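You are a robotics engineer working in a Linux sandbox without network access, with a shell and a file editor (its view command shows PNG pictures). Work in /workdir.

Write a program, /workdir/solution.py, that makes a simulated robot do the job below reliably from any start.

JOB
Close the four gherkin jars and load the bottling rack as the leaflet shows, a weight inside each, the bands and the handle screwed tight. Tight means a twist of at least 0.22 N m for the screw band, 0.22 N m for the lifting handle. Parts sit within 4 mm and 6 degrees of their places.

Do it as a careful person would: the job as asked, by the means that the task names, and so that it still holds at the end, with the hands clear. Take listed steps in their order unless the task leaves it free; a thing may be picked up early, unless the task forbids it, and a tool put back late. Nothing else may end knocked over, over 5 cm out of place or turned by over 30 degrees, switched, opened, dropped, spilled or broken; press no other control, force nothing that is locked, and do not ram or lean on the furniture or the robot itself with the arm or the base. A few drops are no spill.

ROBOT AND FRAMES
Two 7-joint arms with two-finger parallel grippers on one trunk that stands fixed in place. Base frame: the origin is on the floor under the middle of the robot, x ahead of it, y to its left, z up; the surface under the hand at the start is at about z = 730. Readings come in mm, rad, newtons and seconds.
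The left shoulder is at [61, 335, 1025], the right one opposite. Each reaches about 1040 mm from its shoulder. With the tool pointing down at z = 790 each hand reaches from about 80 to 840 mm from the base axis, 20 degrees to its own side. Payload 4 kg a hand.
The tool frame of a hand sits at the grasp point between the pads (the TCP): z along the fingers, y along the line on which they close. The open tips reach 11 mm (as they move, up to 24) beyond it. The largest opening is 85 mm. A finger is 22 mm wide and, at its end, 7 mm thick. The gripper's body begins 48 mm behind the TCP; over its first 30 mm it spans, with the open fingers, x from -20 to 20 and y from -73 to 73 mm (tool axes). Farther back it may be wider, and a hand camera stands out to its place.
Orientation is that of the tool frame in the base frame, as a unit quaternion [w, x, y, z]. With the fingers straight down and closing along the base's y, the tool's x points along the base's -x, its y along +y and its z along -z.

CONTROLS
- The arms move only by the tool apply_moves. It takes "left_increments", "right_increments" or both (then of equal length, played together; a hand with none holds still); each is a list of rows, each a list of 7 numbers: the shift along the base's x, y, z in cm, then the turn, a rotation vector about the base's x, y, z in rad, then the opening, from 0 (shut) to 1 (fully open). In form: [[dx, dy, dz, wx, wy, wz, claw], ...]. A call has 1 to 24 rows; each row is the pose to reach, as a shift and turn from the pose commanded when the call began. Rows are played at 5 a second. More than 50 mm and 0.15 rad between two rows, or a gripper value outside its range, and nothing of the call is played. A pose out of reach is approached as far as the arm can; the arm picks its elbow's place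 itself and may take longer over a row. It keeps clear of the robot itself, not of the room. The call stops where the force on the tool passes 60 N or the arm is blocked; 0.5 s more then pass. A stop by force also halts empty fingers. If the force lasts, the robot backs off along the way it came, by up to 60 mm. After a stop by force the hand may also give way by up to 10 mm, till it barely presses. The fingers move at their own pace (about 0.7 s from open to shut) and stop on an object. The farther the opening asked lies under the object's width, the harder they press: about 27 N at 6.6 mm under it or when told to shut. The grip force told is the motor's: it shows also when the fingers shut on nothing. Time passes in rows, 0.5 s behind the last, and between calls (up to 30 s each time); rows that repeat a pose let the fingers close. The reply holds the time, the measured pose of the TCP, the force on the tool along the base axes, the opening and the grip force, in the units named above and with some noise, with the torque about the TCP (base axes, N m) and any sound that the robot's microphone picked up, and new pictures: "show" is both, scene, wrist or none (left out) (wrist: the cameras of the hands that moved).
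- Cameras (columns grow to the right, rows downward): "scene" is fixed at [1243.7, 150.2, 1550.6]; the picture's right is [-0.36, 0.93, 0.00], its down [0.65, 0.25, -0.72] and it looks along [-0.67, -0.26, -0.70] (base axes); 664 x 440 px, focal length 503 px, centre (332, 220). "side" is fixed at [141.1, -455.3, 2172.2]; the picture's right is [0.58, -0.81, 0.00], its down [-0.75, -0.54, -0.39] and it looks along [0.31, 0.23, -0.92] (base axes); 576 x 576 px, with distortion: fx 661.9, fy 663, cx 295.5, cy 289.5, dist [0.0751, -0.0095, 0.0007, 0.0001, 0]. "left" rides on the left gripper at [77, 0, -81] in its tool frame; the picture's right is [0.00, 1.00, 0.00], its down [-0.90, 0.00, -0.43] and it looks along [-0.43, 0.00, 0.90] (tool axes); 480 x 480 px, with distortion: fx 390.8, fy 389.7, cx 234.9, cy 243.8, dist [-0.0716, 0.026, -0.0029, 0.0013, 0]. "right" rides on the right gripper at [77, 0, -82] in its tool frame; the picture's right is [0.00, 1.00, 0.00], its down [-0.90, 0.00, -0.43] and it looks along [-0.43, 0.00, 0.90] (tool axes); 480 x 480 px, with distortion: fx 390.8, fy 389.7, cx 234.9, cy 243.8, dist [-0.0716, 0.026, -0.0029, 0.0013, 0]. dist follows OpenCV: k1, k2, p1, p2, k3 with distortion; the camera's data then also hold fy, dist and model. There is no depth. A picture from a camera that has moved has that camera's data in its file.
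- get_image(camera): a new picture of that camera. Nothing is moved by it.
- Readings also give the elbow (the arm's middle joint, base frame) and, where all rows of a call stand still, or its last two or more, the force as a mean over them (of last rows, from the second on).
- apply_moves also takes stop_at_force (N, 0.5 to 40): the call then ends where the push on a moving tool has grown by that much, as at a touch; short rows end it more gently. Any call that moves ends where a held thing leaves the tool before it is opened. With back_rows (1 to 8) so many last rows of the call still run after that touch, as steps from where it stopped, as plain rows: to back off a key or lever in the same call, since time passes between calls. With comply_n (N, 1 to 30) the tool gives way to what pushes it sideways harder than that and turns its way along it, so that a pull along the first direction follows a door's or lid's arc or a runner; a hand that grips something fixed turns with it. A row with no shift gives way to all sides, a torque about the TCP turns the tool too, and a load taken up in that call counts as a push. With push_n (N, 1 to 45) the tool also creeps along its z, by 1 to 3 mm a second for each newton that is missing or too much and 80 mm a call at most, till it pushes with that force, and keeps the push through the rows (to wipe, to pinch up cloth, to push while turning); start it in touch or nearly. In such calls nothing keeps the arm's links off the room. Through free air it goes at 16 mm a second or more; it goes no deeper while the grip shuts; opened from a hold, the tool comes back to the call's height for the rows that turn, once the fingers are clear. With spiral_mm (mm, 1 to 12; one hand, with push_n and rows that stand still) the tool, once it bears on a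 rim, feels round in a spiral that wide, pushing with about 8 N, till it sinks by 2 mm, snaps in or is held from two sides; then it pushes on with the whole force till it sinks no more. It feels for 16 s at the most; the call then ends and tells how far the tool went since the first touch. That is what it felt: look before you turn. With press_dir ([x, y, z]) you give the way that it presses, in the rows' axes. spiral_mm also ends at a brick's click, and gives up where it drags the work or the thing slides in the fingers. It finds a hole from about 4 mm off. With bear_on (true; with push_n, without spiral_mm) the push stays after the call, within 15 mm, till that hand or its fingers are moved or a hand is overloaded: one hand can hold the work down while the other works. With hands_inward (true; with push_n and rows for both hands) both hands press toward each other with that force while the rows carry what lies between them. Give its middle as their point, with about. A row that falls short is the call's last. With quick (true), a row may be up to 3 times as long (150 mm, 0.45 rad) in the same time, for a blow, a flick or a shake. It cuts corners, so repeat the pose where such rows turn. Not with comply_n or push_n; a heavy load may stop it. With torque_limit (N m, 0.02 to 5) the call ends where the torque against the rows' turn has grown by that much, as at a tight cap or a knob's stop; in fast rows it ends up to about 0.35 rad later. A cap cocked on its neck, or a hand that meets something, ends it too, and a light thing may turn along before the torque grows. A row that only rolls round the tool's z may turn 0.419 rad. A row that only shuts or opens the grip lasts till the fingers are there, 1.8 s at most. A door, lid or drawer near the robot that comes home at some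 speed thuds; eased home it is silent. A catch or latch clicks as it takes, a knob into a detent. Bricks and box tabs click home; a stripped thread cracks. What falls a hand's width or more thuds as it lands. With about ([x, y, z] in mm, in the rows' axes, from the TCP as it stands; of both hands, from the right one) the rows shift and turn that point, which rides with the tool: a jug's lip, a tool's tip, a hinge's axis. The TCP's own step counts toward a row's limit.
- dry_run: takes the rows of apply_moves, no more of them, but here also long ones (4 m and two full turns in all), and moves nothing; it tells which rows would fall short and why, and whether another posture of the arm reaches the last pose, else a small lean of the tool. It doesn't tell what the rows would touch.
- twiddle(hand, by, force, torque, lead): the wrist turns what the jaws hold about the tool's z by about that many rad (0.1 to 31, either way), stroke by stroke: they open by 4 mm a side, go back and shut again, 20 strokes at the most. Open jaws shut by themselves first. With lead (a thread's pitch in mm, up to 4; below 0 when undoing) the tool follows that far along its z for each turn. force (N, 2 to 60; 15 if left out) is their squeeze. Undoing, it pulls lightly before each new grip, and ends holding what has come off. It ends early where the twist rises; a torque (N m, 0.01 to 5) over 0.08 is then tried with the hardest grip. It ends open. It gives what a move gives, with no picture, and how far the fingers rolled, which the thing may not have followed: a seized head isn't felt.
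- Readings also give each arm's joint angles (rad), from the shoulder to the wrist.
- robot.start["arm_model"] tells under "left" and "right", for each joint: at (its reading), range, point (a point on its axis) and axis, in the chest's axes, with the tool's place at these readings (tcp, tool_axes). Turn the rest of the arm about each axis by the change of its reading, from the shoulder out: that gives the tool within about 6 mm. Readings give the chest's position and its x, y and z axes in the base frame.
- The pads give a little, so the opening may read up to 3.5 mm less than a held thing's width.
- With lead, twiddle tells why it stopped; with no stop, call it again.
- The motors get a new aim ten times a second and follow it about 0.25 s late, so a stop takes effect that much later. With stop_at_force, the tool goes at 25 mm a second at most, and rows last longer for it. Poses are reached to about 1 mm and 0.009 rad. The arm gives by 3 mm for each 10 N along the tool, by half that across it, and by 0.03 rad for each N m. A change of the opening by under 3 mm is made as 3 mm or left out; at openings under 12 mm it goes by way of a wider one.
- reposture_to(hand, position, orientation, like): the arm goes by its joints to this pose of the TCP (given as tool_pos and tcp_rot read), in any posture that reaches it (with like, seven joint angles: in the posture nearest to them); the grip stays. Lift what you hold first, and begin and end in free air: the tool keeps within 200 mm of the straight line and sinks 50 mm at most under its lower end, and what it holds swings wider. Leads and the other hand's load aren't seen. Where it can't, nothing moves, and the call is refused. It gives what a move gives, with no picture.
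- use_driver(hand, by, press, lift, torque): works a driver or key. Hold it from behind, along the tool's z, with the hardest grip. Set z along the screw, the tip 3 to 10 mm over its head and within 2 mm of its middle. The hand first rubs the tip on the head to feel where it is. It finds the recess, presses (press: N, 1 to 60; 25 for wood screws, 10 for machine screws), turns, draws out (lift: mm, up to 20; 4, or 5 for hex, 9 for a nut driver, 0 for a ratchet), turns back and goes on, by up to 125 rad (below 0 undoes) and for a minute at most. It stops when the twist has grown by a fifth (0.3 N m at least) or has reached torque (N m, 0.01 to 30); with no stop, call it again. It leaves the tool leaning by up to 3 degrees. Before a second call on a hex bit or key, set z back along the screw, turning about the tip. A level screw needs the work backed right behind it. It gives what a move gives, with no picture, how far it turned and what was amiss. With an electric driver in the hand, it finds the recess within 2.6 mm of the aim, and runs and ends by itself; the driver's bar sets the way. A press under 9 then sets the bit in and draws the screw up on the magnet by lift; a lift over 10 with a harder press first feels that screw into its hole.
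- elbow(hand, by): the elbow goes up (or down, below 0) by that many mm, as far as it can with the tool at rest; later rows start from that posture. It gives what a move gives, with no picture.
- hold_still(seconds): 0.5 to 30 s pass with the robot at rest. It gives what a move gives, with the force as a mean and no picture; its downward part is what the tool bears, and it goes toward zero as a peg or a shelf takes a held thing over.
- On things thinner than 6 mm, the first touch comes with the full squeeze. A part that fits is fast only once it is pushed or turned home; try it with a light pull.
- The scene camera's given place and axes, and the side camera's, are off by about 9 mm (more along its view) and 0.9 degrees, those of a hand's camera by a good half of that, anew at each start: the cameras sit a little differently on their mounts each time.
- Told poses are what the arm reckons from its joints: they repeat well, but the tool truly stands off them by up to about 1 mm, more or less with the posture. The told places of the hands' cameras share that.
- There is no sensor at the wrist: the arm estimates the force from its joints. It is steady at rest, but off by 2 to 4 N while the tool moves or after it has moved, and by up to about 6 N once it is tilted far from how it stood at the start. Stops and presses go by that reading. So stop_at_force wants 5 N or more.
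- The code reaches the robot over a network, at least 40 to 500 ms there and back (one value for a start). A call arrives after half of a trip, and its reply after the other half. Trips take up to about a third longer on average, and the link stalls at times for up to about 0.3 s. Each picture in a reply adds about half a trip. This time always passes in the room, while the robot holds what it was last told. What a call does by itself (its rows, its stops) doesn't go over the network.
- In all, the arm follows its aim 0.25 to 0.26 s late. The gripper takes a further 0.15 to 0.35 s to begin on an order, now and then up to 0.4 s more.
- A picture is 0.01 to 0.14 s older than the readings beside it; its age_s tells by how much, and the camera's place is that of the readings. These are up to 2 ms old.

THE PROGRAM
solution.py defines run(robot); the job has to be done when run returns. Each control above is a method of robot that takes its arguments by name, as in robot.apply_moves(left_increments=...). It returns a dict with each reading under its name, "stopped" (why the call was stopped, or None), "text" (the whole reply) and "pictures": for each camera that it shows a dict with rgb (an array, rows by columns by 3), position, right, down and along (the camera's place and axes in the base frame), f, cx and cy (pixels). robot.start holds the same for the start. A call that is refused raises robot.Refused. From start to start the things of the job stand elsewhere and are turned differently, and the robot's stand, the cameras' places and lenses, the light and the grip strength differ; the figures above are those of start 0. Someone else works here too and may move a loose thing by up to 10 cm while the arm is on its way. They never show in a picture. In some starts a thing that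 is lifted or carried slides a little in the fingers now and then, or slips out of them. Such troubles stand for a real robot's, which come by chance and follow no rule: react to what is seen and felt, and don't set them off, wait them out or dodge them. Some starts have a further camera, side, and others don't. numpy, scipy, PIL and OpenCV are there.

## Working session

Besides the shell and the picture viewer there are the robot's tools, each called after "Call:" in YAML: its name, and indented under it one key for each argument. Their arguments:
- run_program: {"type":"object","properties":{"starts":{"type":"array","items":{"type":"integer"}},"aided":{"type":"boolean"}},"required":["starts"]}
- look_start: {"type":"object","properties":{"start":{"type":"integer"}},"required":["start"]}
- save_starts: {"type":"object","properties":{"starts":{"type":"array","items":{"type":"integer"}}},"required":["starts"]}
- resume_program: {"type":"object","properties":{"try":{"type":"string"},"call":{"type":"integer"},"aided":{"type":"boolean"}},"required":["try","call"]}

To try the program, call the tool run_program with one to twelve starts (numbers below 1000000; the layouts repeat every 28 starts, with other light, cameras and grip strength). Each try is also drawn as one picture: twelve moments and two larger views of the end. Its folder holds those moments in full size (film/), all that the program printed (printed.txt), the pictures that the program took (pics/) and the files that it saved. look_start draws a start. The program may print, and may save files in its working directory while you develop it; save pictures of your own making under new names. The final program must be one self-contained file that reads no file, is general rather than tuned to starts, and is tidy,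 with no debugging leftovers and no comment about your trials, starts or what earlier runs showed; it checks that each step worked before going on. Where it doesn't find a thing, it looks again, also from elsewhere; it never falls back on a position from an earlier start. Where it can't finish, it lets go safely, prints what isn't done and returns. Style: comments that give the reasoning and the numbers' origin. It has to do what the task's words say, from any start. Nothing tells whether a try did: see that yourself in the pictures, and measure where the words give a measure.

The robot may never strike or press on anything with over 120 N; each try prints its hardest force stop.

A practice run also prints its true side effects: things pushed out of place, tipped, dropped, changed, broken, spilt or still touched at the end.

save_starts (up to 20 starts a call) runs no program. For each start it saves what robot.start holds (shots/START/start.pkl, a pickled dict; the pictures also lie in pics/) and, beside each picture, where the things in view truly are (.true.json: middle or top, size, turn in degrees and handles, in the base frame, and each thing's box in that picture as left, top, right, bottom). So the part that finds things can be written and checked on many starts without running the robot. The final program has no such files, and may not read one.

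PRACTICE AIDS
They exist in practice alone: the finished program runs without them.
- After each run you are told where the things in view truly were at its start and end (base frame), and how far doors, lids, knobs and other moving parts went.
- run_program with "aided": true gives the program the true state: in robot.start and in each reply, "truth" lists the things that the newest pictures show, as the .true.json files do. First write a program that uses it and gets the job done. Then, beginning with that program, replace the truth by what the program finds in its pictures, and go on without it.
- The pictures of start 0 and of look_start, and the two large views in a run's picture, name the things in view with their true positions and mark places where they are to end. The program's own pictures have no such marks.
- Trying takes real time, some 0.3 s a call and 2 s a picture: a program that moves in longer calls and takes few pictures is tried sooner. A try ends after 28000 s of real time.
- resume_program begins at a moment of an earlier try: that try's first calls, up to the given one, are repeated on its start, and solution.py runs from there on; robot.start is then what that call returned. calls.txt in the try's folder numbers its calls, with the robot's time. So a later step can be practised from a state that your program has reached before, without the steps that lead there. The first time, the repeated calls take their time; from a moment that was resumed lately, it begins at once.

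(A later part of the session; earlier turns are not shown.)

```bash
cd /workdir; sed -n 420,800p solution.py
```

```text
        slope = np.sqrt(np.maximum((sample(self.slopes, pixels) * weights[:, None]).sum(2), 0))
        return slope / (slope + 0.06)


def table_cast(views):
    """The table's blueness and greenness in this camera: it fills most of the area in front of the robot."""
    grid = np.dstack([*np.mgrid[450:750:8, -500:500:8], np.full((38, 125), TABLE)])
    tones = [sample(view.tone, view.project(grid))[sample(view.open, view.project(grid)) == 1] for view in views]
    return np.median(np.vstack(tones), 0)[:2]


# ---------------------------------------------------------------- the hand cameras' true mounts
# The told ones are off by about 5 mm and half a degree, but a jar has only 1.5 mm of play in its pocket.

def table_pattern(view, corner, size):
    """The table's fine pattern as seen from straight above, a pixel a mm, and where it is seen."""
    pixels = view.project_map(np.mgrid[:size, :size][::-1].transpose(1, 2, 0) + corner, TABLE)
    seen = sample(cv2.erode(view.colours["table"].astype(np.uint8), np.ones((9, 9)), borderValue=0), pixels)
    shade = cv2.GaussianBlur(np.log(view.rgb[..., :2].sum(2, dtype=np.float32) + 5), (0, 0), 0.8)
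    shade = sample(shade, pixels) * seen
    fine, broad = (cv2.GaussianBlur(shade, (0, 0), s) / (cv2.GaussianBlur(seen, (0, 0), s) + 1e-4) for s in (1, 6))
    return (fine - broad) * seen, seen


def match_patches(first, second, reach, half=22):
    """Places in the first pattern, and the places within reach where the second shows the same."""
    shared = cv2.blur(first[1] * second[1], (2 * half + 1, 2 * half + 1)) > 0.9
    wide, found = half + reach, []
    for row, col in itertools.product(range(wide, len(shared) - wide, 30), repeat=2):
        if not shared[row, col]:
            continue
        scores = cv2.matchTemplate(second[0][row - wide:row + wide + 1, col - wide:col + wide + 1],
                                   first[0][row - half:row + half + 1, col - half:col + half + 1], cv2.TM_CCOEFF_NORMED)
        _, best, _, (u, v) = cv2.minMaxLoc(scores)
        if best > 0.7 and 0 < min(u, v) and max(u, v) < 2 * reach:
            # The top of a parabola through the neighbours gives the fraction of a pixel.
            du, dv = ((b - a) / (2 * (2 * best - a - b) + 1e-9)
                      for a, _, b in (scores[v, u - 1:u + 2], scores[v - 1:v + 2, u]))
            found.append([col, row, col + u - reach + du, row + v - reach + dv])
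    return np.array(found).reshape(-1, 4)


def calibrate(views):
    """The mount with which all of a hand camera's pictures put the table's pattern in the same place.

    Also returns how far the pictures still disagree, in mm.
    """
    size, mount = 720, np.zeros(6)
    corner = np.mean([view.hit(view.centre, TABLE)[0, :2] for view in views], 0) - size / 2

    def on_table(places):
        return np.c_[places + corner, np.full(len(places), TABLE)]

    def misses(trial):
        for view in views:
            view.remount(trial)
        # The last term holds the mount faintly to the told one.
        return np.concatenate([(a.hit(p, TABLE) - b.hit(q, TABLE))[:, :2].ravel() for a, b, p, q in pairs]
                              + [0.02 * trial])

    for reach in (28, 4):
        pairs = []
        for view in views:
            view.remount(mount)
        patterns = [table_pattern(view, corner, size) for view in views]
        for (a, first), (b, second) in itertools.combinations(zip(views, patterns), 2):
            found = match_patches(first, second, reach)
            if len(found):
                pairs.append((a, b, a.project(on_table(found[:, :2])), b.project(on_table(found[:, 2:]))))
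        if len(pairs) < 4:
            return mount, np.inf
        mount = optimize.least_squares(misses, mount, loss="soft_l1", f_scale=0.4).x
    return mount, float(np.median(np.abs(misses(mount))))


# ---------------------------------------------------------------- fitting shapes to pictures

def visible_edges(shape, view, blockers):
    """The shape's edge points that the picture shows, and the directions across the edges there."""
    points, ways = [], []
    for prism, pose in shape:
        own_points, own_ways = prism.edges(pose.inverse()(view.eye))
        points.append(pose(own_points))
        ways.append(own_ways @ pose.R.T)
    points, ways = np.vstack(points), np.vstack(ways)
    shown = sample(view.open, view.project(points)[None])[0] == 1
    shown[shown] = ~hidden(points[shown], view.eye, [*shape, *blockers])
    points, ways = points[shown], ways[shown]
    along = view.project(points + ways) - view.project(points)
    return points, along[:, ::-1] * (1, -1) / (np.linalg.norm(along, axis=1, keepdims=True) + 1e-9)


def motion(frame, change):
    """A shift along the frame's axes (mm) with a turn about them (degrees)."""
    return frame @ Pose(change[:3], Rotation.from_rotvec(np.radians(change[3:])).as_matrix()) @ frame.inverse()


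def best_change(shape, views, frame, trials, blockers, grain):
    """The one of the trial motions that brings most of the shape's edges onto edges in the pictures.

    Each edge point gets a profile of edge strength across it, in steps of half a
    pixel; a small motion only shifts the point along its profile. The profiles are
    widened to the trials' spacing, `grain`. Also returns the mean edge strength.
    """
    totals, count = np.zeros(len(trials)), 0
    for view in views:
        points, across = visible_edges(shape, view, blockers)
        if len(points) == 0:
            continue
        pixels = view.project(points)
        rates = np.stack([((view.project(motion(frame, way)(points)) - pixels) * across).sum(1)
                          for way in np.eye(6)])
        shifts = np.rint(np.float32(2 * trials) @ np.float32(rates)).astype(np.int16)
        span = int(np.abs(shifts).max()) + 1
        steps = np.arange(-span, span + 1)[:, None] / 2
        profiles = view.edge_strength(pixels[:, None] + across[:, None] * steps, across)
        profiles = ndimage.maximum_filter1d(profiles, 1 + 2 * int(np.abs(grain @ np.abs(rates)).mean() / 2))
        middles = np.arange(len(points)) * profiles.shape[1] + span
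        totals += np.concatenate([profiles.take(middles + part).sum(1) for part in np.array_split(shifts, 16)])
        count += len(points)
    # A few edge points alone prove nothing, so the mean is taken over 20 at least.
    return trials[np.argmax(totals)], totals.max() / max(count, 20)


def fit(shape, views, frame, reach, blockers=()):
    """The motion that lays the shape on the pictures' edges, and how well it then fits (0 to 1).

    `reach` limits the search: three shifts and three turns in the frame's axes.
    """
    reach, total = np.array(reach, float), Pose()
    side = {1: 21, 2: 21, 3: 13}.get(np.count_nonzero(reach), 7)
    while True:
        trials = np.array(list(itertools.product(*(np.linspace(-r, r, side) if r else [0] for r in reach))))
        grain = reach * 2 / (side - 1)
        change, strength = best_change(placed(shape, total), views, total @ frame, trials, blockers, grain)
        total = motion(total @ frame, change) @ total
        if grain.max() < 0.2:
            return total, strength
        reach = np.minimum(1.5 * grain, reach / 2)


def settle(thing, views, shift, swing, blockers=()):
    """Fits a thing that stands level, within that many mm and degrees. Returns how well it fits."""
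    change, strength = fit(thing.shape, views, Pose(thing.pose.p),
                           (shift, shift, 0, 0, 0, swing if thing.kind.period else 0), blockers)
    thing.pose = change @ thing.pose
    return strength


def search(kind, foot, views, shift, blockers):
    """The best fitting thing of that kind near the foot, however it is turned, and how well it fits."""
    # A fit can turn the outermost edge by about 14 mm, so the trials begin twice that far apart.
    swing = 14 / kind.radius
    trials = [Thing(kind, Pose(foot, turn(2, yaw))) for yaw in np.arange(0, kind.period + 1e-6, 2 * swing)]
    strengths = [settle(thing, views, shift, np.degrees(swing), blockers) for thing in trials]
    return trials[np.argmax(strengths)], max(strengths)


# ---------------------------------------------------------------- finding things

CELL = 2.0
CORNER = np.array([200.0, -820.0])      # the map covers all that either arm can reach, and a margin
CELLS = np.dstack(np.mgrid[:460, :820]) * CELL + CORNER


def ring_mean(image, inner, outer):
    """The mean over a ring around each cell."""
    steps = np.arange(-int(outer / CELL), int(outer / CELL) + 1) * CELL
    radii = np.hypot(*np.meshgrid(steps, steps))
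    kernel = ((inner <= radii) & (radii <= outer)).astype(np.float32)
    return cv2.filter2D(image, -1, kernel / kernel.sum(), borderType=cv2.BORDER_CONSTANT)


def covered(thing, margin):
    """The cells under a thing or within the margin of it."""
    return np.any([np.hypot(CELLS[..., 0] - x, CELLS[..., 1] - y) < radius + margin
                   for x, y, radius, _ in thing.bulk], 0)


class Survey:
    """Several pictures laid onto one map of the table."""

    def __init__(self, views):
        self.views = views
        self.bare, self.seen = self.lay("table", 0, np.maximum)

    def lay(self, colour, height, combine):
        """Where the pictures show the colour at that height, and where they show anything."""
        layers = np.zeros((2, *CELLS.shape[:2]), np.float32)
        for view in self.views:
            pixels = view.project_map(CELLS, TABLE + height)
            layers = combine(layers, [sample(view.colours[colour], pixels), sample(view.open, pixels)])
        return layers

    def likeness(self, kind):
        """High where the pictures agree on the kind's colour, with the table all around it."""
        inner, outer, height = kind.patch
        coloured, seen = self.lay(kind.colour, height, np.add)
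        inside = ring_mean(coloured, inner, outer) / (ring_mean(seen, inner, outer) + 0.1)
        around = kind.radius + 2, kind.radius + 8
        return inside * ring_mean(self.bare, *around) / np.maximum(ring_mean(self.seen, *around), 0.85)

    def examine(self, kind, xy, others):
        """Fits a thing of that kind near xy in the nearest pictures."""
        middle = np.r_[xy, TABLE + kind.patch[2]]
        views = [view for view in self.views if sample(view.open, view.project([[middle]]))[0, 0] == 1]
        views = sorted(views, key=lambda view: np.linalg.norm(view.eye - middle))[:3]
        blockers = shape_of(other for other in others if apart(other.pose.p, xy) < 200)
        return search(kind, np.r_[xy, TABLE], views, 14, blockers)

    def candidates(self, kind, count, others):
        """The likeliest places of the kind apart from the others, each with its score."""
        likeness = self.likeness(kind)
        for other in others:
            likeness[covered(other, 8)] = 0
        for _ in range(count):
            cell = np.unravel_index(np.argmax(likeness), likeness.shape)
            if likeness[cell] < 0.3:
                return
            thing, strength = self.examine(kind, CELLS[cell], others)
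            # Colour counts less than edges, since it depends more on the light.
            yield strength * np.sqrt(likeness[cell]), thing
            likeness[np.linalg.norm(CELLS - CELLS[cell], axis=2) < 1.6 * kind.radius] = 0

    def find(self, kinds, count, others):
        """Up to that many things, the surest first. A later kind is sought only while some are missing."""
        found = []
        for kind in kinds:
            missing = count - len(found)
            if missing:
                scored = sorted(self.candidates(kind, missing + 4, others + found), key=lambda entry: -entry[0])
                # A true part scores 0.45 or more, and its likes up to about 0.35.
                found += [thing for score, thing in scored[:missing] if score > 0.4]
        return found

    def ground(self, things):
        """Each cell's distance from where the table's free top ends, and the walls as thin cylinders.

        Whatever is neither table nor a part counts as a wall (the leaflet's easel is one),
        except for the floor between the robot and the table.
        """
        labels, _ = ndimage.label(ndimage.binary_opening(self.bare > 0.5, iterations=2))
        top = labels == 1 + np.argmax(np.bincount(labels.ravel())[1:])
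        # The near edge is straight, so a wide median rids it of notches and of bluish patches on the floor.
        beside = top.any(0)
        edge = np.zeros(len(beside))
        edge[beside] = ndimage.median_filter(top.argmax(0)[beside], 301)
        inward = (np.arange(len(top))[:, None] - edge) * CELL
        for thing in things:
            top |= covered(thing, 2)
        free = ~ndimage.binary_opening(~top, iterations=9, border_value=1) & (inward > 0) & beside
        faces = CELLS[~free & ((inward > 30) | ~beside) & ndimage.binary_dilation(free)]
        faces = np.unique(np.round(faces / 8) * 8, axis=0)
        return ndimage.distance_transform_edt(free) * CELL, np.c_[faces, np.tile([0, np.inf], (len(faces), 1))]


# ---------------------------------------------------------------- arms

DOWN = np.diag([-1.0, 1.0, -1.0])
UPPER_ARM, FOREARM, WRIST = 421.0, 314.0, 309.5     # from arm_model; WRIST ends at the grasp point
STRETCH = 720.0     # shoulder to wrist, a little short of the straight arm
STEEP = 1.3         # the upper arm's slope; near upright, the shoulder's joints spin against each other
BEND = 1.85         # of the wrist, which has 2.04 rad
ROLL = 2.1          # used to either side of the middle; the joint has 3.05 rad


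class Hitch(Exception):
    """A step didn't go as planned. It can be tried again after a new look at the table."""


def tool_pose(aim):
    """The pose of an aim: x, y, z, the turn about the vertical, and the fingers' lean toward the camera."""
    (sin_turn, sin_lean), (cos_turn, cos_lean) = np.sin(aim[3:]), np.cos(aim[3:])
    return Pose(aim[:3], np.array([[cos_turn * cos_lean, -sin_turn, cos_turn * sin_lean],
                                   [sin_turn * cos_lean, cos_turn, sin_turn * sin_lean],
                                   [-sin_lean, 0, cos_lean]]) @ DOWN)


def turn_between(start, end):
    return Rotation.from_matrix(end.R @ start.R.T).as_rotvec()


def raised(aim, by):
    return aim + np.array([0, 0, by, 0, 0])


def line(start, end, step=45.0, swing=0.14):
    """Aims from start (left out) to end, within the limits of a row."""
    change = np.subtract(end, start)
    count = max(np.linalg.norm(change[:3]) / step, np.linalg.norm(change[3:]) / swing, 1)
    return np.linspace(start, end, int(np.ceil(count - 1e-6)) + 1)[1:]


def through(corners):
    """Aims from the first corner (left out) through all the others."""
    return np.vstack([line(a, b) for a, b in zip(corners, corners[1:])])


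class Arm:
    def __init__(self, robot, side):
        self.robot, self.side = robot, side
        self.sign = 1 if side == "left" else -1
        self.shoulder = np.array([61.0, 335.0 * self.sign, 1025.0])
        self.mount, self.cast = np.zeros(6), None
        self.load = self.grip = self.held = None    # the thing in the fingers, and its pose in the tool's frame
        self.read(robot.start)
        self.claw = min(self.width, 85.0)
        # The last joint tells on which side of its range the tool's turn lies.
        self.aim = np.zeros(5)
        self.aim[3] = self.mid_roll(self.tool.p) - self.sign * self.joints[6]
        self.adopt_reading()

    def read(self, reply):
        w, x, y, z = reply[self.side + "_tcp_rot"]
        self.tool = Pose(reply[self.side + "_tool_pos"], Rotation.from_quat([x, y, z, w]).as_matrix())
        self.width = float(reply[self.side + "_grip_width"])
        self.twist = float(reply[self.side + "_torque"][2])
        self.joints = reply[self.side + "_joint angles"]
        self.picture = reply.get("pictures", {}).get(self.side)

    def adopt_reading(self):
        """Takes the measured pose as the commanded one, so that later rows count from where the tool is."""
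        yaw = self.aim[3] + wrap(self.tool.yaw - self.aim[3])
        fingers = self.tool.R[:, 2]
        self.aim = np.r_[self.tool.p, yaw, np.arctan2(-fingers[:2] @ unit(yaw), -fingers[2])]
        self.command = self.tool

    def mid_roll(self, xy):
        """The turn at which the wrist is in the middle of its range: the camera on the far side."""
        return bearing(np.subtract(xy[:2], self.shoulder[:2])) + self.sign * np.pi

    def nearest_roll(self, xy, yaw, period=2 * np.pi):
        """Of the turns that equal yaw up to the period, the one nearest to the middle of the range."""
        return self.mid_roll(xy) + wrap(yaw - self.mid_roll(xy), period)

    def slopes(self, wrist):
        """Of upper arm and forearm with the elbow up, by the law of cosines; the wrist counts from the shoulder."""
        span = np.linalg.norm(wrist)
        return [np.arcsin(wrist[2] / span) + sign * np.arccos((own ** 2 + span ** 2 - other ** 2) / (2 * own * span))
                for sign, own, other in ((1, UPPER_ARM, FOREARM), (-1, FOREARM, UPPER_ARM))]

    def reaches(self, aim, slack=0.0, overbend=True):
        """With `overbend`, the wrist may go through its straight position."""
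        tool = tool_pose(aim)
        wrist, fingers = tool([0, 0, -WRIST]) - self.shoulder, tool.R[:, 2]
        if (not 320 - 3 * slack < np.linalg.norm(wrist) < STRETCH + slack
                or abs(aim[3] - self.mid_roll(aim)) > ROLL + slack / 20):
            return False
        upper, fore = self.slopes(wrist)
        along, under = (np.r_[np.cos(slope) * unit(bearing(wrist)), np.sin(slope)] for slope in (fore, fore - QUARTER))
        return upper < STEEP + slack / 200 and fingers @ along > np.cos(BEND) and (overbend or fingers @ under > 0.1)

    @property
    def flipped(self):
        """Whether the wrist has wound itself over, which moves the tool's range of turn by half a turn."""
        return abs(self.joints[4]) > 1.8 or self.joints[5] < -0.7

    def unflip(self, aim):
        """Goes to an aim in front of the shoulder in the plain posture: elbow up, and no twist in the arm."""
        x, y, z, w = Rotation.from_matrix(tool_pose(aim).R).as_quat().tolist()
        self.read(self.robot.reposture_to(hand=self.side, position=aim[:3].tolist(), orientation=[w, x, y, z],
                                          like=[0, 0.35, 0, 1.5, 0, 1.3, 0]))
        self.aim = aim
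        self.adopt_reading()

    def raise_elbow(self):
        """The elbow drifts sideways over many moves; left so, it would run the shoulder into its stop."""
        if abs(self.joints[2]) > 0.5:
            self.read(self.robot.elbow(hand=self.side, by=200))

    def send(self, poses, **options):
        rows = [[*((pose.p - self.command.p) / 10).tolist(), *turn_between(self.command, pose).tolist(),
                 float(self.claw / 85)] for pose in poses]
        reply = self.robot.apply_moves(**{self.side + "_increments": rows}, **options)
        self.read(reply)
        self.command = poses[-1]
        return reply

    def play(self, path, rest=0, show=False, **limits):
        """Goes through the aims and rests some rows at the last. Returns whether it was stopped."""
        # After a move that fell short, the tool may lean sideways, which no aim describes.
```

```bash
cd /workdir; sed -n 800,1170p solution.py
```

```text
        # After a move that fell short, the tool may lean sideways, which no aim describes.
        askew = turn_between(self.command, tool_pose(self.aim))
        if np.linalg.norm(askew) > 0.04:
            self.send([Pose(self.command.p, Rotation.from_rotvec(part).as_matrix() @ self.command.R)
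                       for part in np.linspace(0 * askew, askew, 12)])
        path = list(path) + [path[-1]] * rest
        while path:
            aims, path = path[:24], path[24:]
            reply = self.send([tool_pose(aim) for aim in aims], **limits, show="wrist" if show and not path else "none")
            if reply["stopped"]:
                self.resume(reply, aims)
                return True
            self.aim = np.array(aims[-1], float)
            if "out of reach" in reply["text"]:
                self.adopt_reading()
        return False

    def resume(self, reply, path):
        """After a stop, the command lies on the path as far along as the tool got, or is the measured pose."""
        dense = np.vstack([np.linspace(a, b, 30) for a, b in zip([self.aim] + path, path)])
        off = np.linalg.norm(dense[:, :3] - self.tool.p, axis=1) + 30 * np.abs(wrap(dense[:, 3] - self.tool.yaw))
        self.aim = dense[np.argmin(off)]
        self.command = tool_pose(self.aim)
        if "row's line" not in reply["text"]:
            self.adopt_reading()

    def go(self, aim, step=45.0, swing=0.14, **options):
        return self.play(line(self.aim, aim, step, swing), **options)

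    def set_claw(self, opening):
        self.claw = opening
        self.play([self.aim], rest=1)

    def view(self):
        """The picture that came with the last reply, or else a new one."""
        picture = self.picture or self.robot.get_image(camera=self.side)["pictures"][self.side]
        view = View(picture, self.tool, self.width, self.mount)
        return view


# ---------------------------------------------------------------- keeping clear
# Obstacles are upright cylinders on the table, in rows of x, y, radius and top.

def box_points(spans, gap=14.0):
    return np.array(list(itertools.product(*(np.linspace(a, b, int((b - a) // gap) + 2) for a, b in spans))))


def cylinder_points(x, y, radius, heights):
    angles = np.linspace(0, 2 * np.pi, int(radius / 2) + 6, endpoint=False)
    return np.array([[x + radius * np.cos(a), y + radius * np.sin(a), z] for a in angles for z in heights])


# The palm, the camera, the box opposite it, the module behind both, the gripper's body and the wrist.
HAND = np.vstack([box_points(spans) for spans in (((-20, 20), (-44, 44), (-47, -46)),
                                                  ((65, 101), (-14, 14), (-113, -80)),
                                                  ((-54, -28), (-22, 22), (-120, -80)),
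                                                  ((40, 84), (-45, 45), (-160, -138)))]
                 + [cylinder_points(0, 0, 38, range(-150, -50, 23)), cylinder_points(0, 0, 50, range(-350, -150, 38))])


def hand_points(opening, width=None):
    """Points on the hand, in the tool's frame, with the fingers open and also shut to a width."""
    finger = np.vstack([box_points(box) for gap in {opening, width or opening} for box in finger_boxes(gap)])
    return np.vstack([HAND, finger, finger * (1, -1, 1)])


def load_points(kind, held):
    return held(np.vstack([cylinder_points(x, y, radius, (0, top / 2, top)) for x, y, radius, top in kind.bulk]
                          + [np.zeros((1, 3))]))


def gaps(points, obstacles, within):
    """For each point and each obstacle near them: the level gap, and the point's height over its top."""
    spread = obstacles[:, 2:3] + within
    near = obstacles[((points[:, :2].min(0) - spread < obstacles[:, :2])
                      & (obstacles[:, :2] < points[:, :2].max(0) + spread)).all(1)]
    return (np.hypot(points[:, :1] - near[:, 0], points[:, 1:2] - near[:, 1]) - near[:, 2],
            points[:, 2:] - near[:, 3])


def around(foot, obstacles):
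    """The obstacles without those that a part at this foot sits on or in."""
    return obstacles[np.linalg.norm(obstacles[:, :2] - foot[:2], axis=1) > 5]


def clearance(aim, points, obstacles, ample=14.0):
    """How far the points stay from the obstacles at this aim, and so on the way straight down to it."""
    return np.maximum(*gaps(tool_pose(aim)(points), obstacles, ample)).min(initial=ample)


def passing_height(aim, points, obstacles, floor, margin=18.0):
    """The tool's least height at which the points stay over the floor and the margin off the obstacles."""
    points = tool_pose(aim)(points)
    level, over = gaps(points, obstacles, margin)
    return aim[2] + max(floor - points[:, 2].min(), margin - over[level < margin].min(initial=np.inf))


def cheapest_track(cells, costs, start, end):
    """The way over a grid of cells with the least sum of cost times length, rounded off at its corners."""
    numbers = np.arange(costs.size).reshape(costs.shape)
    pairs = ((numbers[1:], numbers[:-1]), (numbers[:, 1:], numbers[:, :-1]),
             (numbers[1:, 1:], numbers[:-1, :-1]), (numbers[1:, :-1], numbers[:-1, 1:]))
    here, there = (np.concatenate([side.ravel() for side in sides]) for sides in zip(*pairs))
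    cells, costs = cells.reshape(-1, 2), costs.ravel()
    weights = (costs[here] + costs[there]) * np.linalg.norm(cells[here] - cells[there], axis=1)
    first, last = (np.argmin(np.linalg.norm(cells - aim[:2], axis=1)) for aim in (start, end))
    _, onward = dijkstra(sparse.csr_matrix((weights, (here, there)), shape=(len(costs),) * 2),
                         directed=False, indices=last, return_predecessors=True)
    track = [first]
    while track[-1] != last:
        track.append(onward[track[-1]])
    return np.vstack([start[:2], ndimage.gaussian_filter1d(cells[track], 1.2, axis=0, mode="nearest")[1:-1], end[:2]])


def course(start, end, track, turning, leaning):
    """Aims along the track, of no height yet. The hand turns and leans between the given shares of the way."""
    along = np.r_[0, np.cumsum(np.linalg.norm(np.diff(track, axis=0), axis=1) + 1e-6)]
    shares = np.linspace(0, 1, int(along[-1] // 30 + np.abs(end - start)[3:].max() // 0.5) + 2)
    corners = np.c_[np.transpose([np.interp(shares * along[-1], along, values) for values in track.T]), 0 * shares,
                    np.interp(shares, turning, (start[3], end[3])), np.interp(shares, leaning, (start[4], end[4]))]
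    return through([corners[0], *corners])


def lay_path(arm, start, end, path, points, obstacles, floor):
    """Lifts a course over the obstacles, no higher than need be; None if that can't be done."""
    walls = np.isinf(obstacles[:, 3])
    least = min(4, *(clearance(aim, points, obstacles[walls]) for aim in (start, end)))
    if any(clearance(aim, points, obstacles[walls]) < least - 0.1 for aim in path):
        return None
    # The arm lags and cuts corners, so each height holds for a row before and after as well.
    heights = ndimage.maximum_filter1d([passing_height(aim, points, obstacles[~walls], floor) for aim in path], 3)
    heights[[0, -1]] = np.maximum(heights[[0, -1]], (start[2], end[2]))
    order = np.arange(len(path))
    path[:, 2] = (heights - 32 * np.abs(order - order[:, None])).max(1)
    return through([start, *path, end]) if all(arm.reaches(aim, slack=14) for aim in path[2:]) else None


# ---------------------------------------------------------------- taking and setting down

@dataclass(eq=False)
class Grasp:
    arm: Arm
    thing: Thing
    grip: Grip
    yaw: float
    lean: float
    merit: float = 0.0

    @property
    def aim(self):
        """Puts the pads' lowest corner the grip's depth under the pinched line, and that line amid the pads."""
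        sin, cos = np.sin(self.lean), np.cos(self.lean)
        inset = min(11, self.grip.depth / (2 * sin + 1e-9))
        pinch = [inset - 11, 0, tip_reach(self.grip.width) - (self.grip.depth - inset * sin) / cos]
        aim = np.array([0, 0, 0, self.yaw, self.lean])
        aim[:3] = self.thing.pose([self.grip.ahead, 0, self.grip.height]) - tool_pose(aim)(pinch)
        return aim

    @property
    def look(self):
        """Straight above the aim, with the fingertips 45 mm over the thing: there it fills the picture's middle."""
        return raised(self.aim, self.thing.kind.height - self.grip.tips + 45)

    @property
    def held(self):
        return tool_pose(self.aim).inverse() @ self.thing.pose


def aim_to_hold(held, foot, yaw):
    """The aim, with this turn, that holds a thing upright with its foot at that point."""
    up = held.R[:, 2]
    aim = np.array([0, 0, 0, yaw, np.arctan2(up[0], -up[2])])
    aim[:3] = foot - tool_pose(aim)(held.p)
    return aim


# ---------------------------------------------------------------- what is known of the table

# Where the left camera looks from (the right one mirrors it): x, y, z, roll and lean. The high
# pictures cover the table; the low ones, rolled against each other, pin the camera's mount down.
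HIGH_VIEWS = [(530, 300, 1050, 0.0, 0.0), (470, 110, 1060, -1.6, 0.3), (730, 110, 1070, 0.3, 0.6),
              (720, 400, 1070, 0.3, 0.6), (610, 430, 1090, 1.3, 0.6), (480, 400, 1070, 1.7, 0.445)]
LOW_VIEWS = [(510, 310, 905, 1.5, 0.0), (520, 290, 905, 0.0, 0.2), (520, 260, 905, -1.5, 0.2)]
PARKED = (510, 450, 970, 0.0, 0.0)
CLEAR = (500, 280, 1030, 0.0, 0.0)      # with the 200 mm of free air around it that a change of posture needs
LEANS = np.radians([0, 12, 24, 35, 45, 53, 60, 66])


def mirrored(arm, x, y, z, roll, lean):
    return np.array([x, arm.sign * y, z, arm.mid_roll((x, arm.sign * y)) + arm.sign * roll, lean])


class Scene:
    """The rack, the things in it and the loose things, and what the arms can do among them."""

    def __init__(self, arms):
        self.arms = arms
        self.rack, self.loose = None, []
        self.loaded = {}            # by kind and place in the rack
        self.doubted = None         # the seat and place that a part is bound for, until it is seen there
        self.turned = 0.0           # how far that part has been screwed on
        self.room = self.walls = None
        self.dice, self.setbacks = np.random.default_rng(0), 0

    @property
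    def assembly(self):
        return [self.rack, *self.loaded.values()]

    def move_assembly(self, change):
        for thing in self.assembly:
            thing.pose = change @ thing.pose

    def count_in(self, thing, place):
        self.loaded[thing.kind, place], self.doubted, self.turned = thing, None, 0.0

    def open_places(self, seat):
        return [place for place in seat.places if (seat.kind, place) not in self.loaded]

    def open_seats(self):
        return [seat for seat in SEATS if self.open_places(seat)]

    def take_stock(self, views):
        """Finds the rack and the loose things anew. Returns whether none is missing, and no jar seems to lie."""
        survey = Survey(views)
        racks = survey.find([RACK], 1, [])
        if not racks:
            raise Hitch("the rack isn't seen")
        self.rack = self.rack or racks[0]
        # The rack looks the same after a quarter turn; its load goes with the least turn.
        yaw = self.rack.pose.yaw + wrap(racks[0].pose.yaw - self.rack.pose.yaw, QUARTER)
        self.move_assembly(Pose.level(racks[0].pose.p, yaw) @ self.rack.pose.inverse())
        self.loose, complete = [], True
        # Plain colours come first: the holes of bands and the shadows of jars are as dark as the handle.
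        for seat in sorted(SEATS, key=lambda seat: [BAND, LID, WEIGHT, JAR, RING, HANDLE].index(seat.kind)):
            count = len(self.open_places(seat))
            found = survey.find(POSTURES.get(seat.kind.name, [seat.kind]), count, [self.rack, *self.loose])
            self.loose += found
            if self.doubted and self.doubted[0] is seat:
                count -= 1
                if len(found) > count:
                    self.doubted, self.turned = None, 0.0
            complete &= sum(thing.kind is not LYING_JAR for thing in found) >= count
        self.room, self.walls = survey.ground([self.rack, *self.loose])
        return complete

    def others(self, thing):
        return [other for other in self.assembly + self.loose if other is not thing]

    def obstacles(self, arm, without=None):
        """All that the arm has to keep off, with the other hand at its parking place."""
        parked = [PARKED[0], -arm.sign * PARKED[1], 105, np.inf]
        return np.vstack([self.walls, parked, *(thing.bulk for thing in self.others(without))])

    def route(self, arm, start, end, points, load, floor):
        """Aims that lead up, across and down to the end; None if there is no way.

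        What slips out close over the open table comes to no harm. So a load goes round
        things rather than over them, and keeps away from the table's edge.
        """
        obstacles = self.obstacles(arm, load)
        cells, room = CELLS[::8, ::8], self.room[::8, ::8]
        rise, level = np.zeros(room.shape), TABLE + 15 if load else floor
        for x, y, radius, top in obstacles[obstacles[:, 2] > 0]:
            gap, over = np.hypot(cells[..., 0] - x, cells[..., 1] - y) - radius, min(top, TABLE + 600) + 18 - level
            # The fingers' links spread 65 mm to each side, 35 mm over the tips.
            rise = np.max([rise, over * (gap < (load.kind.radius if load else 0) + 30), (over - 35) * (gap < 95)], 0)
        span = np.linalg.norm(cells - arm.shoulder[:2], axis=2)
        strain = np.maximum(span - 660, 0) + np.maximum(360 - span, 0)
        costs = 1 + (rise / 30) ** 2 + (strain / 20) ** 2 + (np.maximum(90 + rise / 2 - room, 0) / 20) ** 2
        # Close to a wall or at full stretch, the hand may have to turn early, late or on a detour into the open.
        middle = (start[:2] + end[:2]) / 2
        detour = middle + 120 * unit(bearing((520, 200 * arm.sign) - middle))
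        tracks = cheapest_track(cells, costs, start, end), [start[:2], end[:2]], [start[:2], detour, end[:2]]
        shares = (0, 1), (0, 0.4), (0.6, 1), (0.4, 0.6)
        leanings = shares[:3 if abs(end[4] - start[4]) > 0.1 else 1]
        for track, leaning, turning in itertools.product(tracks, leanings, shares):
            path = course(start, end, np.array(track), turning, leaning)
            path = lay_path(arm, start, end, path, points, obstacles, floor)
            if path is not None:
                return path
        return None

    def grasps(self, thing, grip, lean, turns=None, instead_of=None):
        """The ways in which either hand can take the thing at this lean without touching another."""
        points = hand_points(grip.opening, grip.width)
        for arm in self.arms:
            obstacles = around(thing.pose.p, self.obstacles(arm, instead_of or thing))
            for turn_by in turns or grip.flats or np.radians(np.arange(0, 360, 12)):
                grasp = Grasp(arm, thing, grip, arm.nearest_roll(thing.pose.p, thing.pose.yaw + turn_by), lean)
                if not (arm.reaches(grasp.aim) and arm.reaches(grasp.look)):
                    continue
                room = clearance(grasp.aim, points, obstacles)
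                if room > 4:
                    # Room counts most, then little turning and a short way. After a setback
                    # chance has a say too, so that the same try isn't simply made again.
                    grasp.merit = (room - 2 * abs(grasp.yaw - arm.mid_roll(thing.pose.p))
                                   - apart(thing.pose.p, arm.shoulder) / 100 + self.dice.uniform(0, 3 * self.setbacks))
                    yield grasp

    def can_take(self, moved, thing, arms=None):
        """Whether one of the arms could take the thing from straight above if it stood like `moved`."""
        grasps = self.grasps(moved, moved.kind.grip, 0, instead_of=thing)
        return any(grasp.arm in (arms or self.arms) for grasp in grasps)

    def places_for(self, arm, seat):
        """The seat's open places over which this hand can stand upright, a finger's length above the rim."""
        points = {place: self.rack.pose([*place, seat.entry + 60]) for place in self.open_places(seat)}
        return [place for place, point in points.items() if arm.reaches(np.r_[point, arm.mid_roll(point), 0])]

    def loading_grasps(self, things, seat):
        """The grasps from straight above by a hand that also reaches an open place."""
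        return [grasp for thing in things for grasp in self.grasps(thing, thing.kind.grip, 0)
                if self.places_for(grasp.arm, seat)]

    def free_spot(self, arm, start, thing, kind, held, opening, accept):
        """The aim that sets a held thing down close by, with room around it, where `accept` agrees."""
        cells, room = CELLS[::10, ::10].reshape(-1, 2), self.room[::10, ::10].ravel() + 5
        obstacles = self.obstacles(arm, thing)
        for x, y, radius, _ in obstacles[np.isfinite(obstacles[:, 3])]:
            room = np.minimum(room, np.hypot(cells[:, 0] - x, cells[:, 1] - y) - radius)
        room = room - kind.radius
        cost = np.linalg.norm(cells - start[:2], axis=1) + 8 * np.maximum(45 - room, 0)
        span = np.min([np.linalg.norm(cells - each.shoulder[:2], axis=1) for each in self.arms], 0)
        usable = np.flatnonzero((room > 20) & (span < 670))
        hand = hand_points(opening)
        for cell in cells[usable[np.argsort(cost[usable])]]:
            for turn_by in sorted(np.radians(np.arange(-180, 180, 30)), key=abs):
                aim = aim_to_hold(held, np.r_[cell, TABLE], arm.nearest_roll(cell, start[3] + turn_by))
                if (arm.reaches(aim, slack=-10) and clearance(aim, hand, obstacles) > 10
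                        and accept(Thing(kind, tool_pose(aim) @ held))
                        and self.route(arm, start, raised(aim, 15), np.vstack([hand, load_points(kind, held)]),
                                       thing, TABLE + kind.lift) is not None):
                    return aim
        return None

    def plan_shift(self, things, accept):
        """A grasp on one of the things, leaning no more than need be, and the aim that sets it down."""
        for lean in LEANS:
            grasps = []
            for thing in things:
                grasps += [grasp for grip in thing.kind.grips for grasp in self.grasps(thing, grip, lean)]
            for grasp in sorted(grasps, key=lambda grasp: -grasp.merit)[:2]:
                thing = grasp.thing
                aim = self.free_spot(grasp.arm, grasp.aim, thing, thing.kind, grasp.held, grasp.grip.opening,
                                     lambda moved: accept(moved, thing))
                if aim is not None:
                    return grasp, aim
        return None

    def in_lane(self, thing, goal, margin):
        """Whether the thing is within the margin of the ground that the rack sweeps on its way to the goal."""
        corners = self.rack.pose([[x, y, 0] for x in (-90, 90) for y in (-90, 90)])[:, :2]
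        lane = cv2.convexHull(np.vstack([corners, corners + goal - self.rack.pose.p[:2]]).astype(np.float32))
        return -cv2.pointPolygonTest(lane, tuple(map(float, thing.pose.p[:2])), True) < thing.kind.radius + margin

    def span_to(self, xy):
        return max(apart(xy, arm.shoulder) for arm in self.arms)

    def place_for_rack(self):
        """A place where both hands can work on it from above, with the fewest things in the way."""
        half = 90 * np.abs(unit(self.rack.pose.yaw)).sum()
        cells = CELLS[::5, ::5][self.room[::5, ::5] > half + 12]
        cells = [cell for cell in cells if self.span_to(cell) < 612] or sorted(cells, key=self.span_to)[:1]
        return min(cells, key=lambda cell: apart(cell, self.rack.pose.p)
                   + 120 * sum(self.in_lane(thing, cell, 12) for thing in self.loose))


# ---------------------------------------------------------------- the job

TIGHT = 0.22        # N m, as the job asks
TOUCH = 8.0         # N; well over the 2 to 4 N by which the force reading strays
```

```bash
cd /workdir; sed -n 1170,1460p solution.py
```

```text
TOUCH = 8.0         # N; well over the 2 to 4 N by which the force reading strays
HOVER = 18.0        # a part waits this far over its rim for the last picture
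SEEN = 0.36         # the least edge strength of a thing that is there; the bare table gives up to 0.25
HELD = 0.3          # the same for a part in the fingers, which may be glass seen against bright steel
SEATED = 0.52       # the same for a part in the rack, where the parts around it give up to 0.5
UPEND = np.radians(50)      # the lean for taking a lying part: 50 degrees one way, then 40 the other


class Job:
    def __init__(self, robot):
        self.robot = robot
        self.arms = [Arm(robot, side) for side in ("left", "right")]
        self.scene = Scene(self.arms)
        self.busy = self.arms[0]    # the arm that isn't parked
        self.stale = True           # whether the table needs a new look
        self.rounds = 0             # of looking

    # ------------------------------------------------------------ looking and moving

    def look_round(self, arm):
        """Pictures of the arm's half of the table; each round takes them from other places."""
        self.hand_over_to(arm)
        aside = (self.rounds + 1) % 3 - 1
        vary = np.array([-30 * (self.rounds % 2), 35 * aside, 0, 0.3 * aside, 0])
        views, parked = [], mirrored(arm, *PARKED)
        self.park(arm)
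        self.set_posture(arm)
        for pose in HIGH_VIEWS + LOW_VIEWS * (arm.cast is None):
            if arm.go(mirrored(arm, *(pose + vary)), rest=2, show=True):
                raise Hitch("the arm was stopped while looking")
            views.append(arm.view())
        arm.go(parked)
        cast = table_cast(views) if arm.cast is None else arm.cast
        for view in views:
            view.sort_colours(cast)
        if arm.cast is None:
            mount, miss = calibrate(views)
            if miss > 1:
                raise Hitch("the camera's pictures don't agree")
            arm.mount, arm.cast = mount, cast
            for view in views:
                view.remount(mount)
                view.mask_fingers()
                view.sort_colours(cast)
        return views

    def survey(self):
        """Looks over the whole table, and a second time if something is missing."""
        views = []
        for _ in range(2):
            views += [view for arm in self.arms for view in self.look_round(arm)]
            self.rounds += 1
            if self.scene.take_stock(views):
                break
        self.stale = False

    def park(self, arm, place=PARKED):
        """Takes the open hand out of the way; with no known route, it rises first."""
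        arm.claw, parked = 85.0, mirrored(arm, *place)
        if np.abs(arm.aim - parked).max() < 0.1:
            return
        path = None
        if self.scene.walls is not None:
            path = self.scene.route(arm, arm.aim, parked, hand_points(85), None, TABLE + 150)
        if path is None:
            high = raised(arm.aim, max(parked[2] - arm.aim[2], 0))
            path = [*line(arm.aim, high), *line(high, parked)]
        if arm.play(path):
            raise Hitch("the hand was stopped on its way aside")

    def set_posture(self, arm):
        if arm.flipped:
            self.park(arm, CLEAR)
            arm.unflip(mirrored(arm, *CLEAR))
        arm.raise_elbow()

    def hand_over_to(self, arm):
        """One arm works at a time, while the other waits at its side."""
        for other in self.arms:
            if other is not arm:
                self.park(other)
        self.busy = arm

    def travel(self, arm, end, show=False, sag=0.0):
        """An empty hand stays over the height of a jar, wherever one may stand; a load stays low.

        `sag` is how much lower the load may hang than it is known to.
        """
        points, floor = hand_points(arm.claw or arm.width, arm.width), TABLE + 105
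        if arm.load:
            load = load_points(arm.load.kind, arm.held @ Pose([0, 0, -sag]))
            points, floor = np.vstack([points, load]), TABLE + arm.load.kind.lift - sag * (arm.load.kind is JAR)
        else:
            arm.adopt_reading()
        path = self.scene.route(arm, arm.aim, end, points, arm.load, floor)
        if path is None:
            raise Hitch("there is no free way for the hand")
        stopped = arm.play(path, rest=2 * show, show=show)
        self.check_hold(arm)
        if stopped or np.linalg.norm(arm.tool.p - end[:3]) > 8:
            raise Hitch("the hand didn't arrive")

    @staticmethod
    def check_hold(arm):
        """A jar that slides down may still hang by its neck, which is 5 mm narrower."""
        if arm.load is None or arm.width > arm.grip.width - 3.5:
            return
        kind = arm.load.kind
        if kind is JAR and arm.width > JAR.other_grip.width - 3.5:
            arm.held, arm.grip = arm.held @ Pose([0, 0, arm.grip.tips - JAR.other_grip.tips]), JAR.other_grip
        else:
            arm.load = None
        raise Hitch(f"the {kind.name} has slipped")

    # ------------------------------------------------------------ taking and setting down

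    def take(self, grasp):
        """Looks at the thing from close by, lowers the hand with care, and checks what it grips.

        Returns False, with the hand still empty, if a thing that seemed to stand turns out to lie, or the reverse.
        """
        arm, thing, grip = grasp.arm, grasp.thing, grasp.grip
        self.hand_over_to(arm)
        self.set_posture(arm)
        arm.claw = grip.opening
        self.travel(arm, grasp.look, show=True)
        arm.adopt_reading()
        before = thing.pose
        neighbours = shape_of(other for other in self.scene.others(thing) if apart(other.pose.p, before.p) < 160)
        view = arm.view()
        strength = settle(thing, [view], 9, np.degrees(8 / thing.kind.radius), neighbours)
        for kind in POSTURES.get(thing.kind.name, []):
            if kind is thing.kind or self.scene.doubted:
                continue
            rival, better = search(kind, before.p, [view], 22, neighbours)
            if better > max(strength + 0.02, 0.48):
                thing.kind, thing.pose = rival.kind, rival.pose
                return False
        if strength < SEEN:
            raise Hitch(f"the {thing.kind.name} is no longer where it was")
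        if grip.flats:
            grasp.yaw += wrap(thing.pose.yaw - before.yaw)
        if arm.play([*line(arm.aim, grasp.look), *line(grasp.look, grasp.aim, 15)], stop_at_force=TOUCH):
            raise Hitch(f"the fingers met something on the way to the {thing.kind.name}")
        arm.set_claw(0)
        if abs(arm.width - grip.width) > 3.5:
            raise Hitch(f"the fingers didn't get hold of the {thing.kind.name}")
        arm.load, arm.grip, arm.held = thing, grip, arm.tool.inverse() @ thing.pose
        return True

    def release(self, arm, opening, rise):
        """Opens, rises straight up and returns a picture of what was let go."""
        arm.load = None
        arm.set_claw(opening)
        arm.adopt_reading()
        arm.go(raised(arm.aim, rise), step=20, rest=2, show=True)
        return arm.view()

    def set_down(self, arm, aim):
        """Lowers the load, which is just over its spot, until it stands, and checks that it stays."""
        thing = arm.load
        arm.go(raised(aim, -2), step=6, stop_at_force=TOUCH - 1)
        self.check_hold(arm)
        standing = tool_pose(aim) @ arm.held
        thing.pose = Pose.level(standing.p, standing.yaw)
        view = self.release(arm, arm.grip.opening, thing.top - arm.aim[2] + 60)
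        strength = settle(thing, [view], 9, np.degrees(8 / thing.kind.radius))
        if strength < SEEN:
            raise Hitch(f"the {thing.kind.name} didn't stay where it was set down")

    def shift(self, things, accept):
        """Moves one of the things to a free spot that `accept` agrees to, or else a neighbour that hems them in."""
        scene = self.scene
        plan = scene.plan_shift(things, accept)
        if plan is None:
            def distance(thing):
                return min(apart(thing.pose.p, other.pose.p) - thing.kind.radius for other in things)
            plan = scene.plan_shift([thing for thing in scene.loose if thing not in things and distance(thing) < 110],
                                    lambda moved, thing: distance(moved) > 130 and scene.can_take(moved, thing))
        if plan is None:
            raise Hitch(f"no way is found to fetch the {things[0].kind.name}")
        grasp, aim = plan
        if self.take(grasp):
            aim = aim_to_hold(grasp.arm.held, tool_pose(aim)(grasp.held.p), aim[3])
            self.travel(grasp.arm, raised(aim, 15))
            self.set_down(grasp.arm, aim)

    def bring_rack_nearer(self, goal):
        """Clears one thing out of the rack's lane or, once that is free, moves the rack by its post."""
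        scene = self.scene
        in_way = [thing for thing in scene.loose if scene.in_lane(thing, goal, 12)]
        if in_way:
            return self.shift(in_way,
                              lambda moved, thing: not scene.in_lane(moved, goal, 30) and scene.can_take(moved, thing))
        # The post creeps along the pads as it is pulled, so the grip is renewed every 80 mm.
        for legs in range(int(np.ceil(apart(goal, scene.rack.pose.p) / 80)), 0, -1):
            self.haul_rack(np.r_[(goal - scene.rack.pose.p[:2]) / legs, 0, 0, 0])

    def haul_rack(self, way):
        scene = self.scene
        grasps = ([grasp for grasp in scene.grasps(scene.rack, RACK.grip, lean)
                   if grasp.arm.reaches(grasp.aim + way) and grasp.arm.reaches(grasp.look + way)] for lean in LEANS)
        grasps = next(filter(None, grasps), None)
        if not grasps:
            raise Hitch("the rack is out of reach")
        grasp = max(grasps, key=lambda grasp: grasp.merit + 3 * (grasp.arm is self.busy))
        self.take(grasp)
        arm, start, end = grasp.arm, grasp.arm.aim, grasp.arm.aim + way
        # The rack weighs 14 N. An outstretched arm lifts only about 10 N of that, and slides it with the rest.
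        arm.load = None
        stopped = (arm.go(raised(start, 11), step=6, rest=2) or arm.go(raised(end, 11), step=8, rest=1)
                   or arm.go(end, step=3, rest=1))
        if stopped or arm.width < 10:
            raise Hitch("the rack doesn't follow the hand")
        scene.move_assembly(Pose([*way[:2], 0]))
        self.fit_assembly(self.release(arm, RACK.grip.opening, 110), 14, 10)

    def stand_up(self, thing):
        """Takes a lying part with the fingers leaning toward its foot, and leans them back by a quarter turn."""
        scene, kind = self.scene, thing.kind

        def grasps(moved):
            # A wrist that is bent backward would wind itself over in the swing.
            return [grasp for grasp in scene.grasps(moved, kind.grip, UPEND, turns=[np.pi], instead_of=thing)
                    if grasp.arm.reaches(grasp.aim, overbend=False)]

        for grasp in sorted(grasps(thing), key=lambda grasp: -grasp.merit):
            aim = scene.free_spot(grasp.arm, grasp.aim, thing, kind.standing, grasp.held @ kind.on_side,
                                  kind.grip.opening, lambda moved: scene.can_take(moved, thing))
            if aim is not None:
                break
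        else:
            return self.shift([thing], lambda moved, _: any(grasp.merit > 5 for grasp in grasps(moved)))
        arm = grasp.arm
        if self.take(grasp):
            thing.kind, arm.held = kind.standing, arm.held @ kind.on_side
            self.travel(arm, raised(aim, 15))
            self.set_down(arm, aim)

    # ------------------------------------------------------------ loading the rack

    def fit_assembly(self, view, shift, swing, blockers=()):
        scene = self.scene
        change, strength = fit(shape_of(scene.assembly), [view], Pose(scene.rack.pose.p),
                               (shift, shift, 0, 0, 0, swing), blockers)
        if strength < SEEN:
            raise Hitch("the rack isn't where it was")
        scene.move_assembly(change)

    def fit_load(self, arm, view):
        """Measures where the thing sits in the fingers, and leaves it out of the picture."""
        kind = arm.load.kind
        shape = placed(kind.shape, arm.tool @ arm.held)
        pinch = Pose((arm.tool @ arm.held)([0, 0, kind.grip.height]), turn(2, arm.tool.yaw))
        swing = 8 * (kind is RING)

        def refit(start, *reach):
            change, strength = fit(placed(shape, start), [view], start @ pinch, reach)
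            return change @ start, strength

        def merit(found):
            """A shift along the line of sight hardly shows; but parts slide down the pads, not across them."""
            return found[1] - 0.02 * abs((pinch.inverse() @ found[0] @ pinch).p[0])

        best = refit(Pose(), 4, 2, 0, 0, 0, swing)
        # One picture tells less of height and tilt, so a slide and a swing count only if they fit plainly better.
        slid = max((refit(Pose([0, 0, -drop]), 3, 2, 5, 0, 0, swing) for drop in np.arange(3, arm.grip.hold, 8)),
                   key=merit)
        if merit(slid) > merit(best) + 0.045:
            best = slid
        swung = refit(best[0], 4, 0, 4, 0, 12, 0)
        change, strength = swung if merit(swung) > merit(best) + 0.06 else best
        if strength < HELD:
            raise Hitch(f"the {kind.name} has shifted in the fingers")
        arm.held = arm.tool.inverse() @ change @ arm.tool @ arm.held
        return placed(shape, change)

    def target(self, place, height):
        jar = self.scene.loaded.get((JAR, place))
        return np.r_[(jar.pose.p if jar else self.scene.rack.pose([*place, 0]))[:2], TABLE + height]

    def square_turn(self, arm, yaw):
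        """The turn near this one at which the load is parallel to the rack's sides."""
        if not arm.load.kind.period:
            return yaw
        load = tool_pose(aim_to_hold(arm.held, np.zeros(3), yaw)) @ arm.held
        return yaw + wrap(self.scene.rack.pose.yaw - load.yaw, QUARTER)

    def choose_turn(self, arm, seat, place):
        """The turn with room for the hand, and with the camera over the rack, where it sees most."""
        scene, foot = self.scene, self.target(place, seat.lowest)
```

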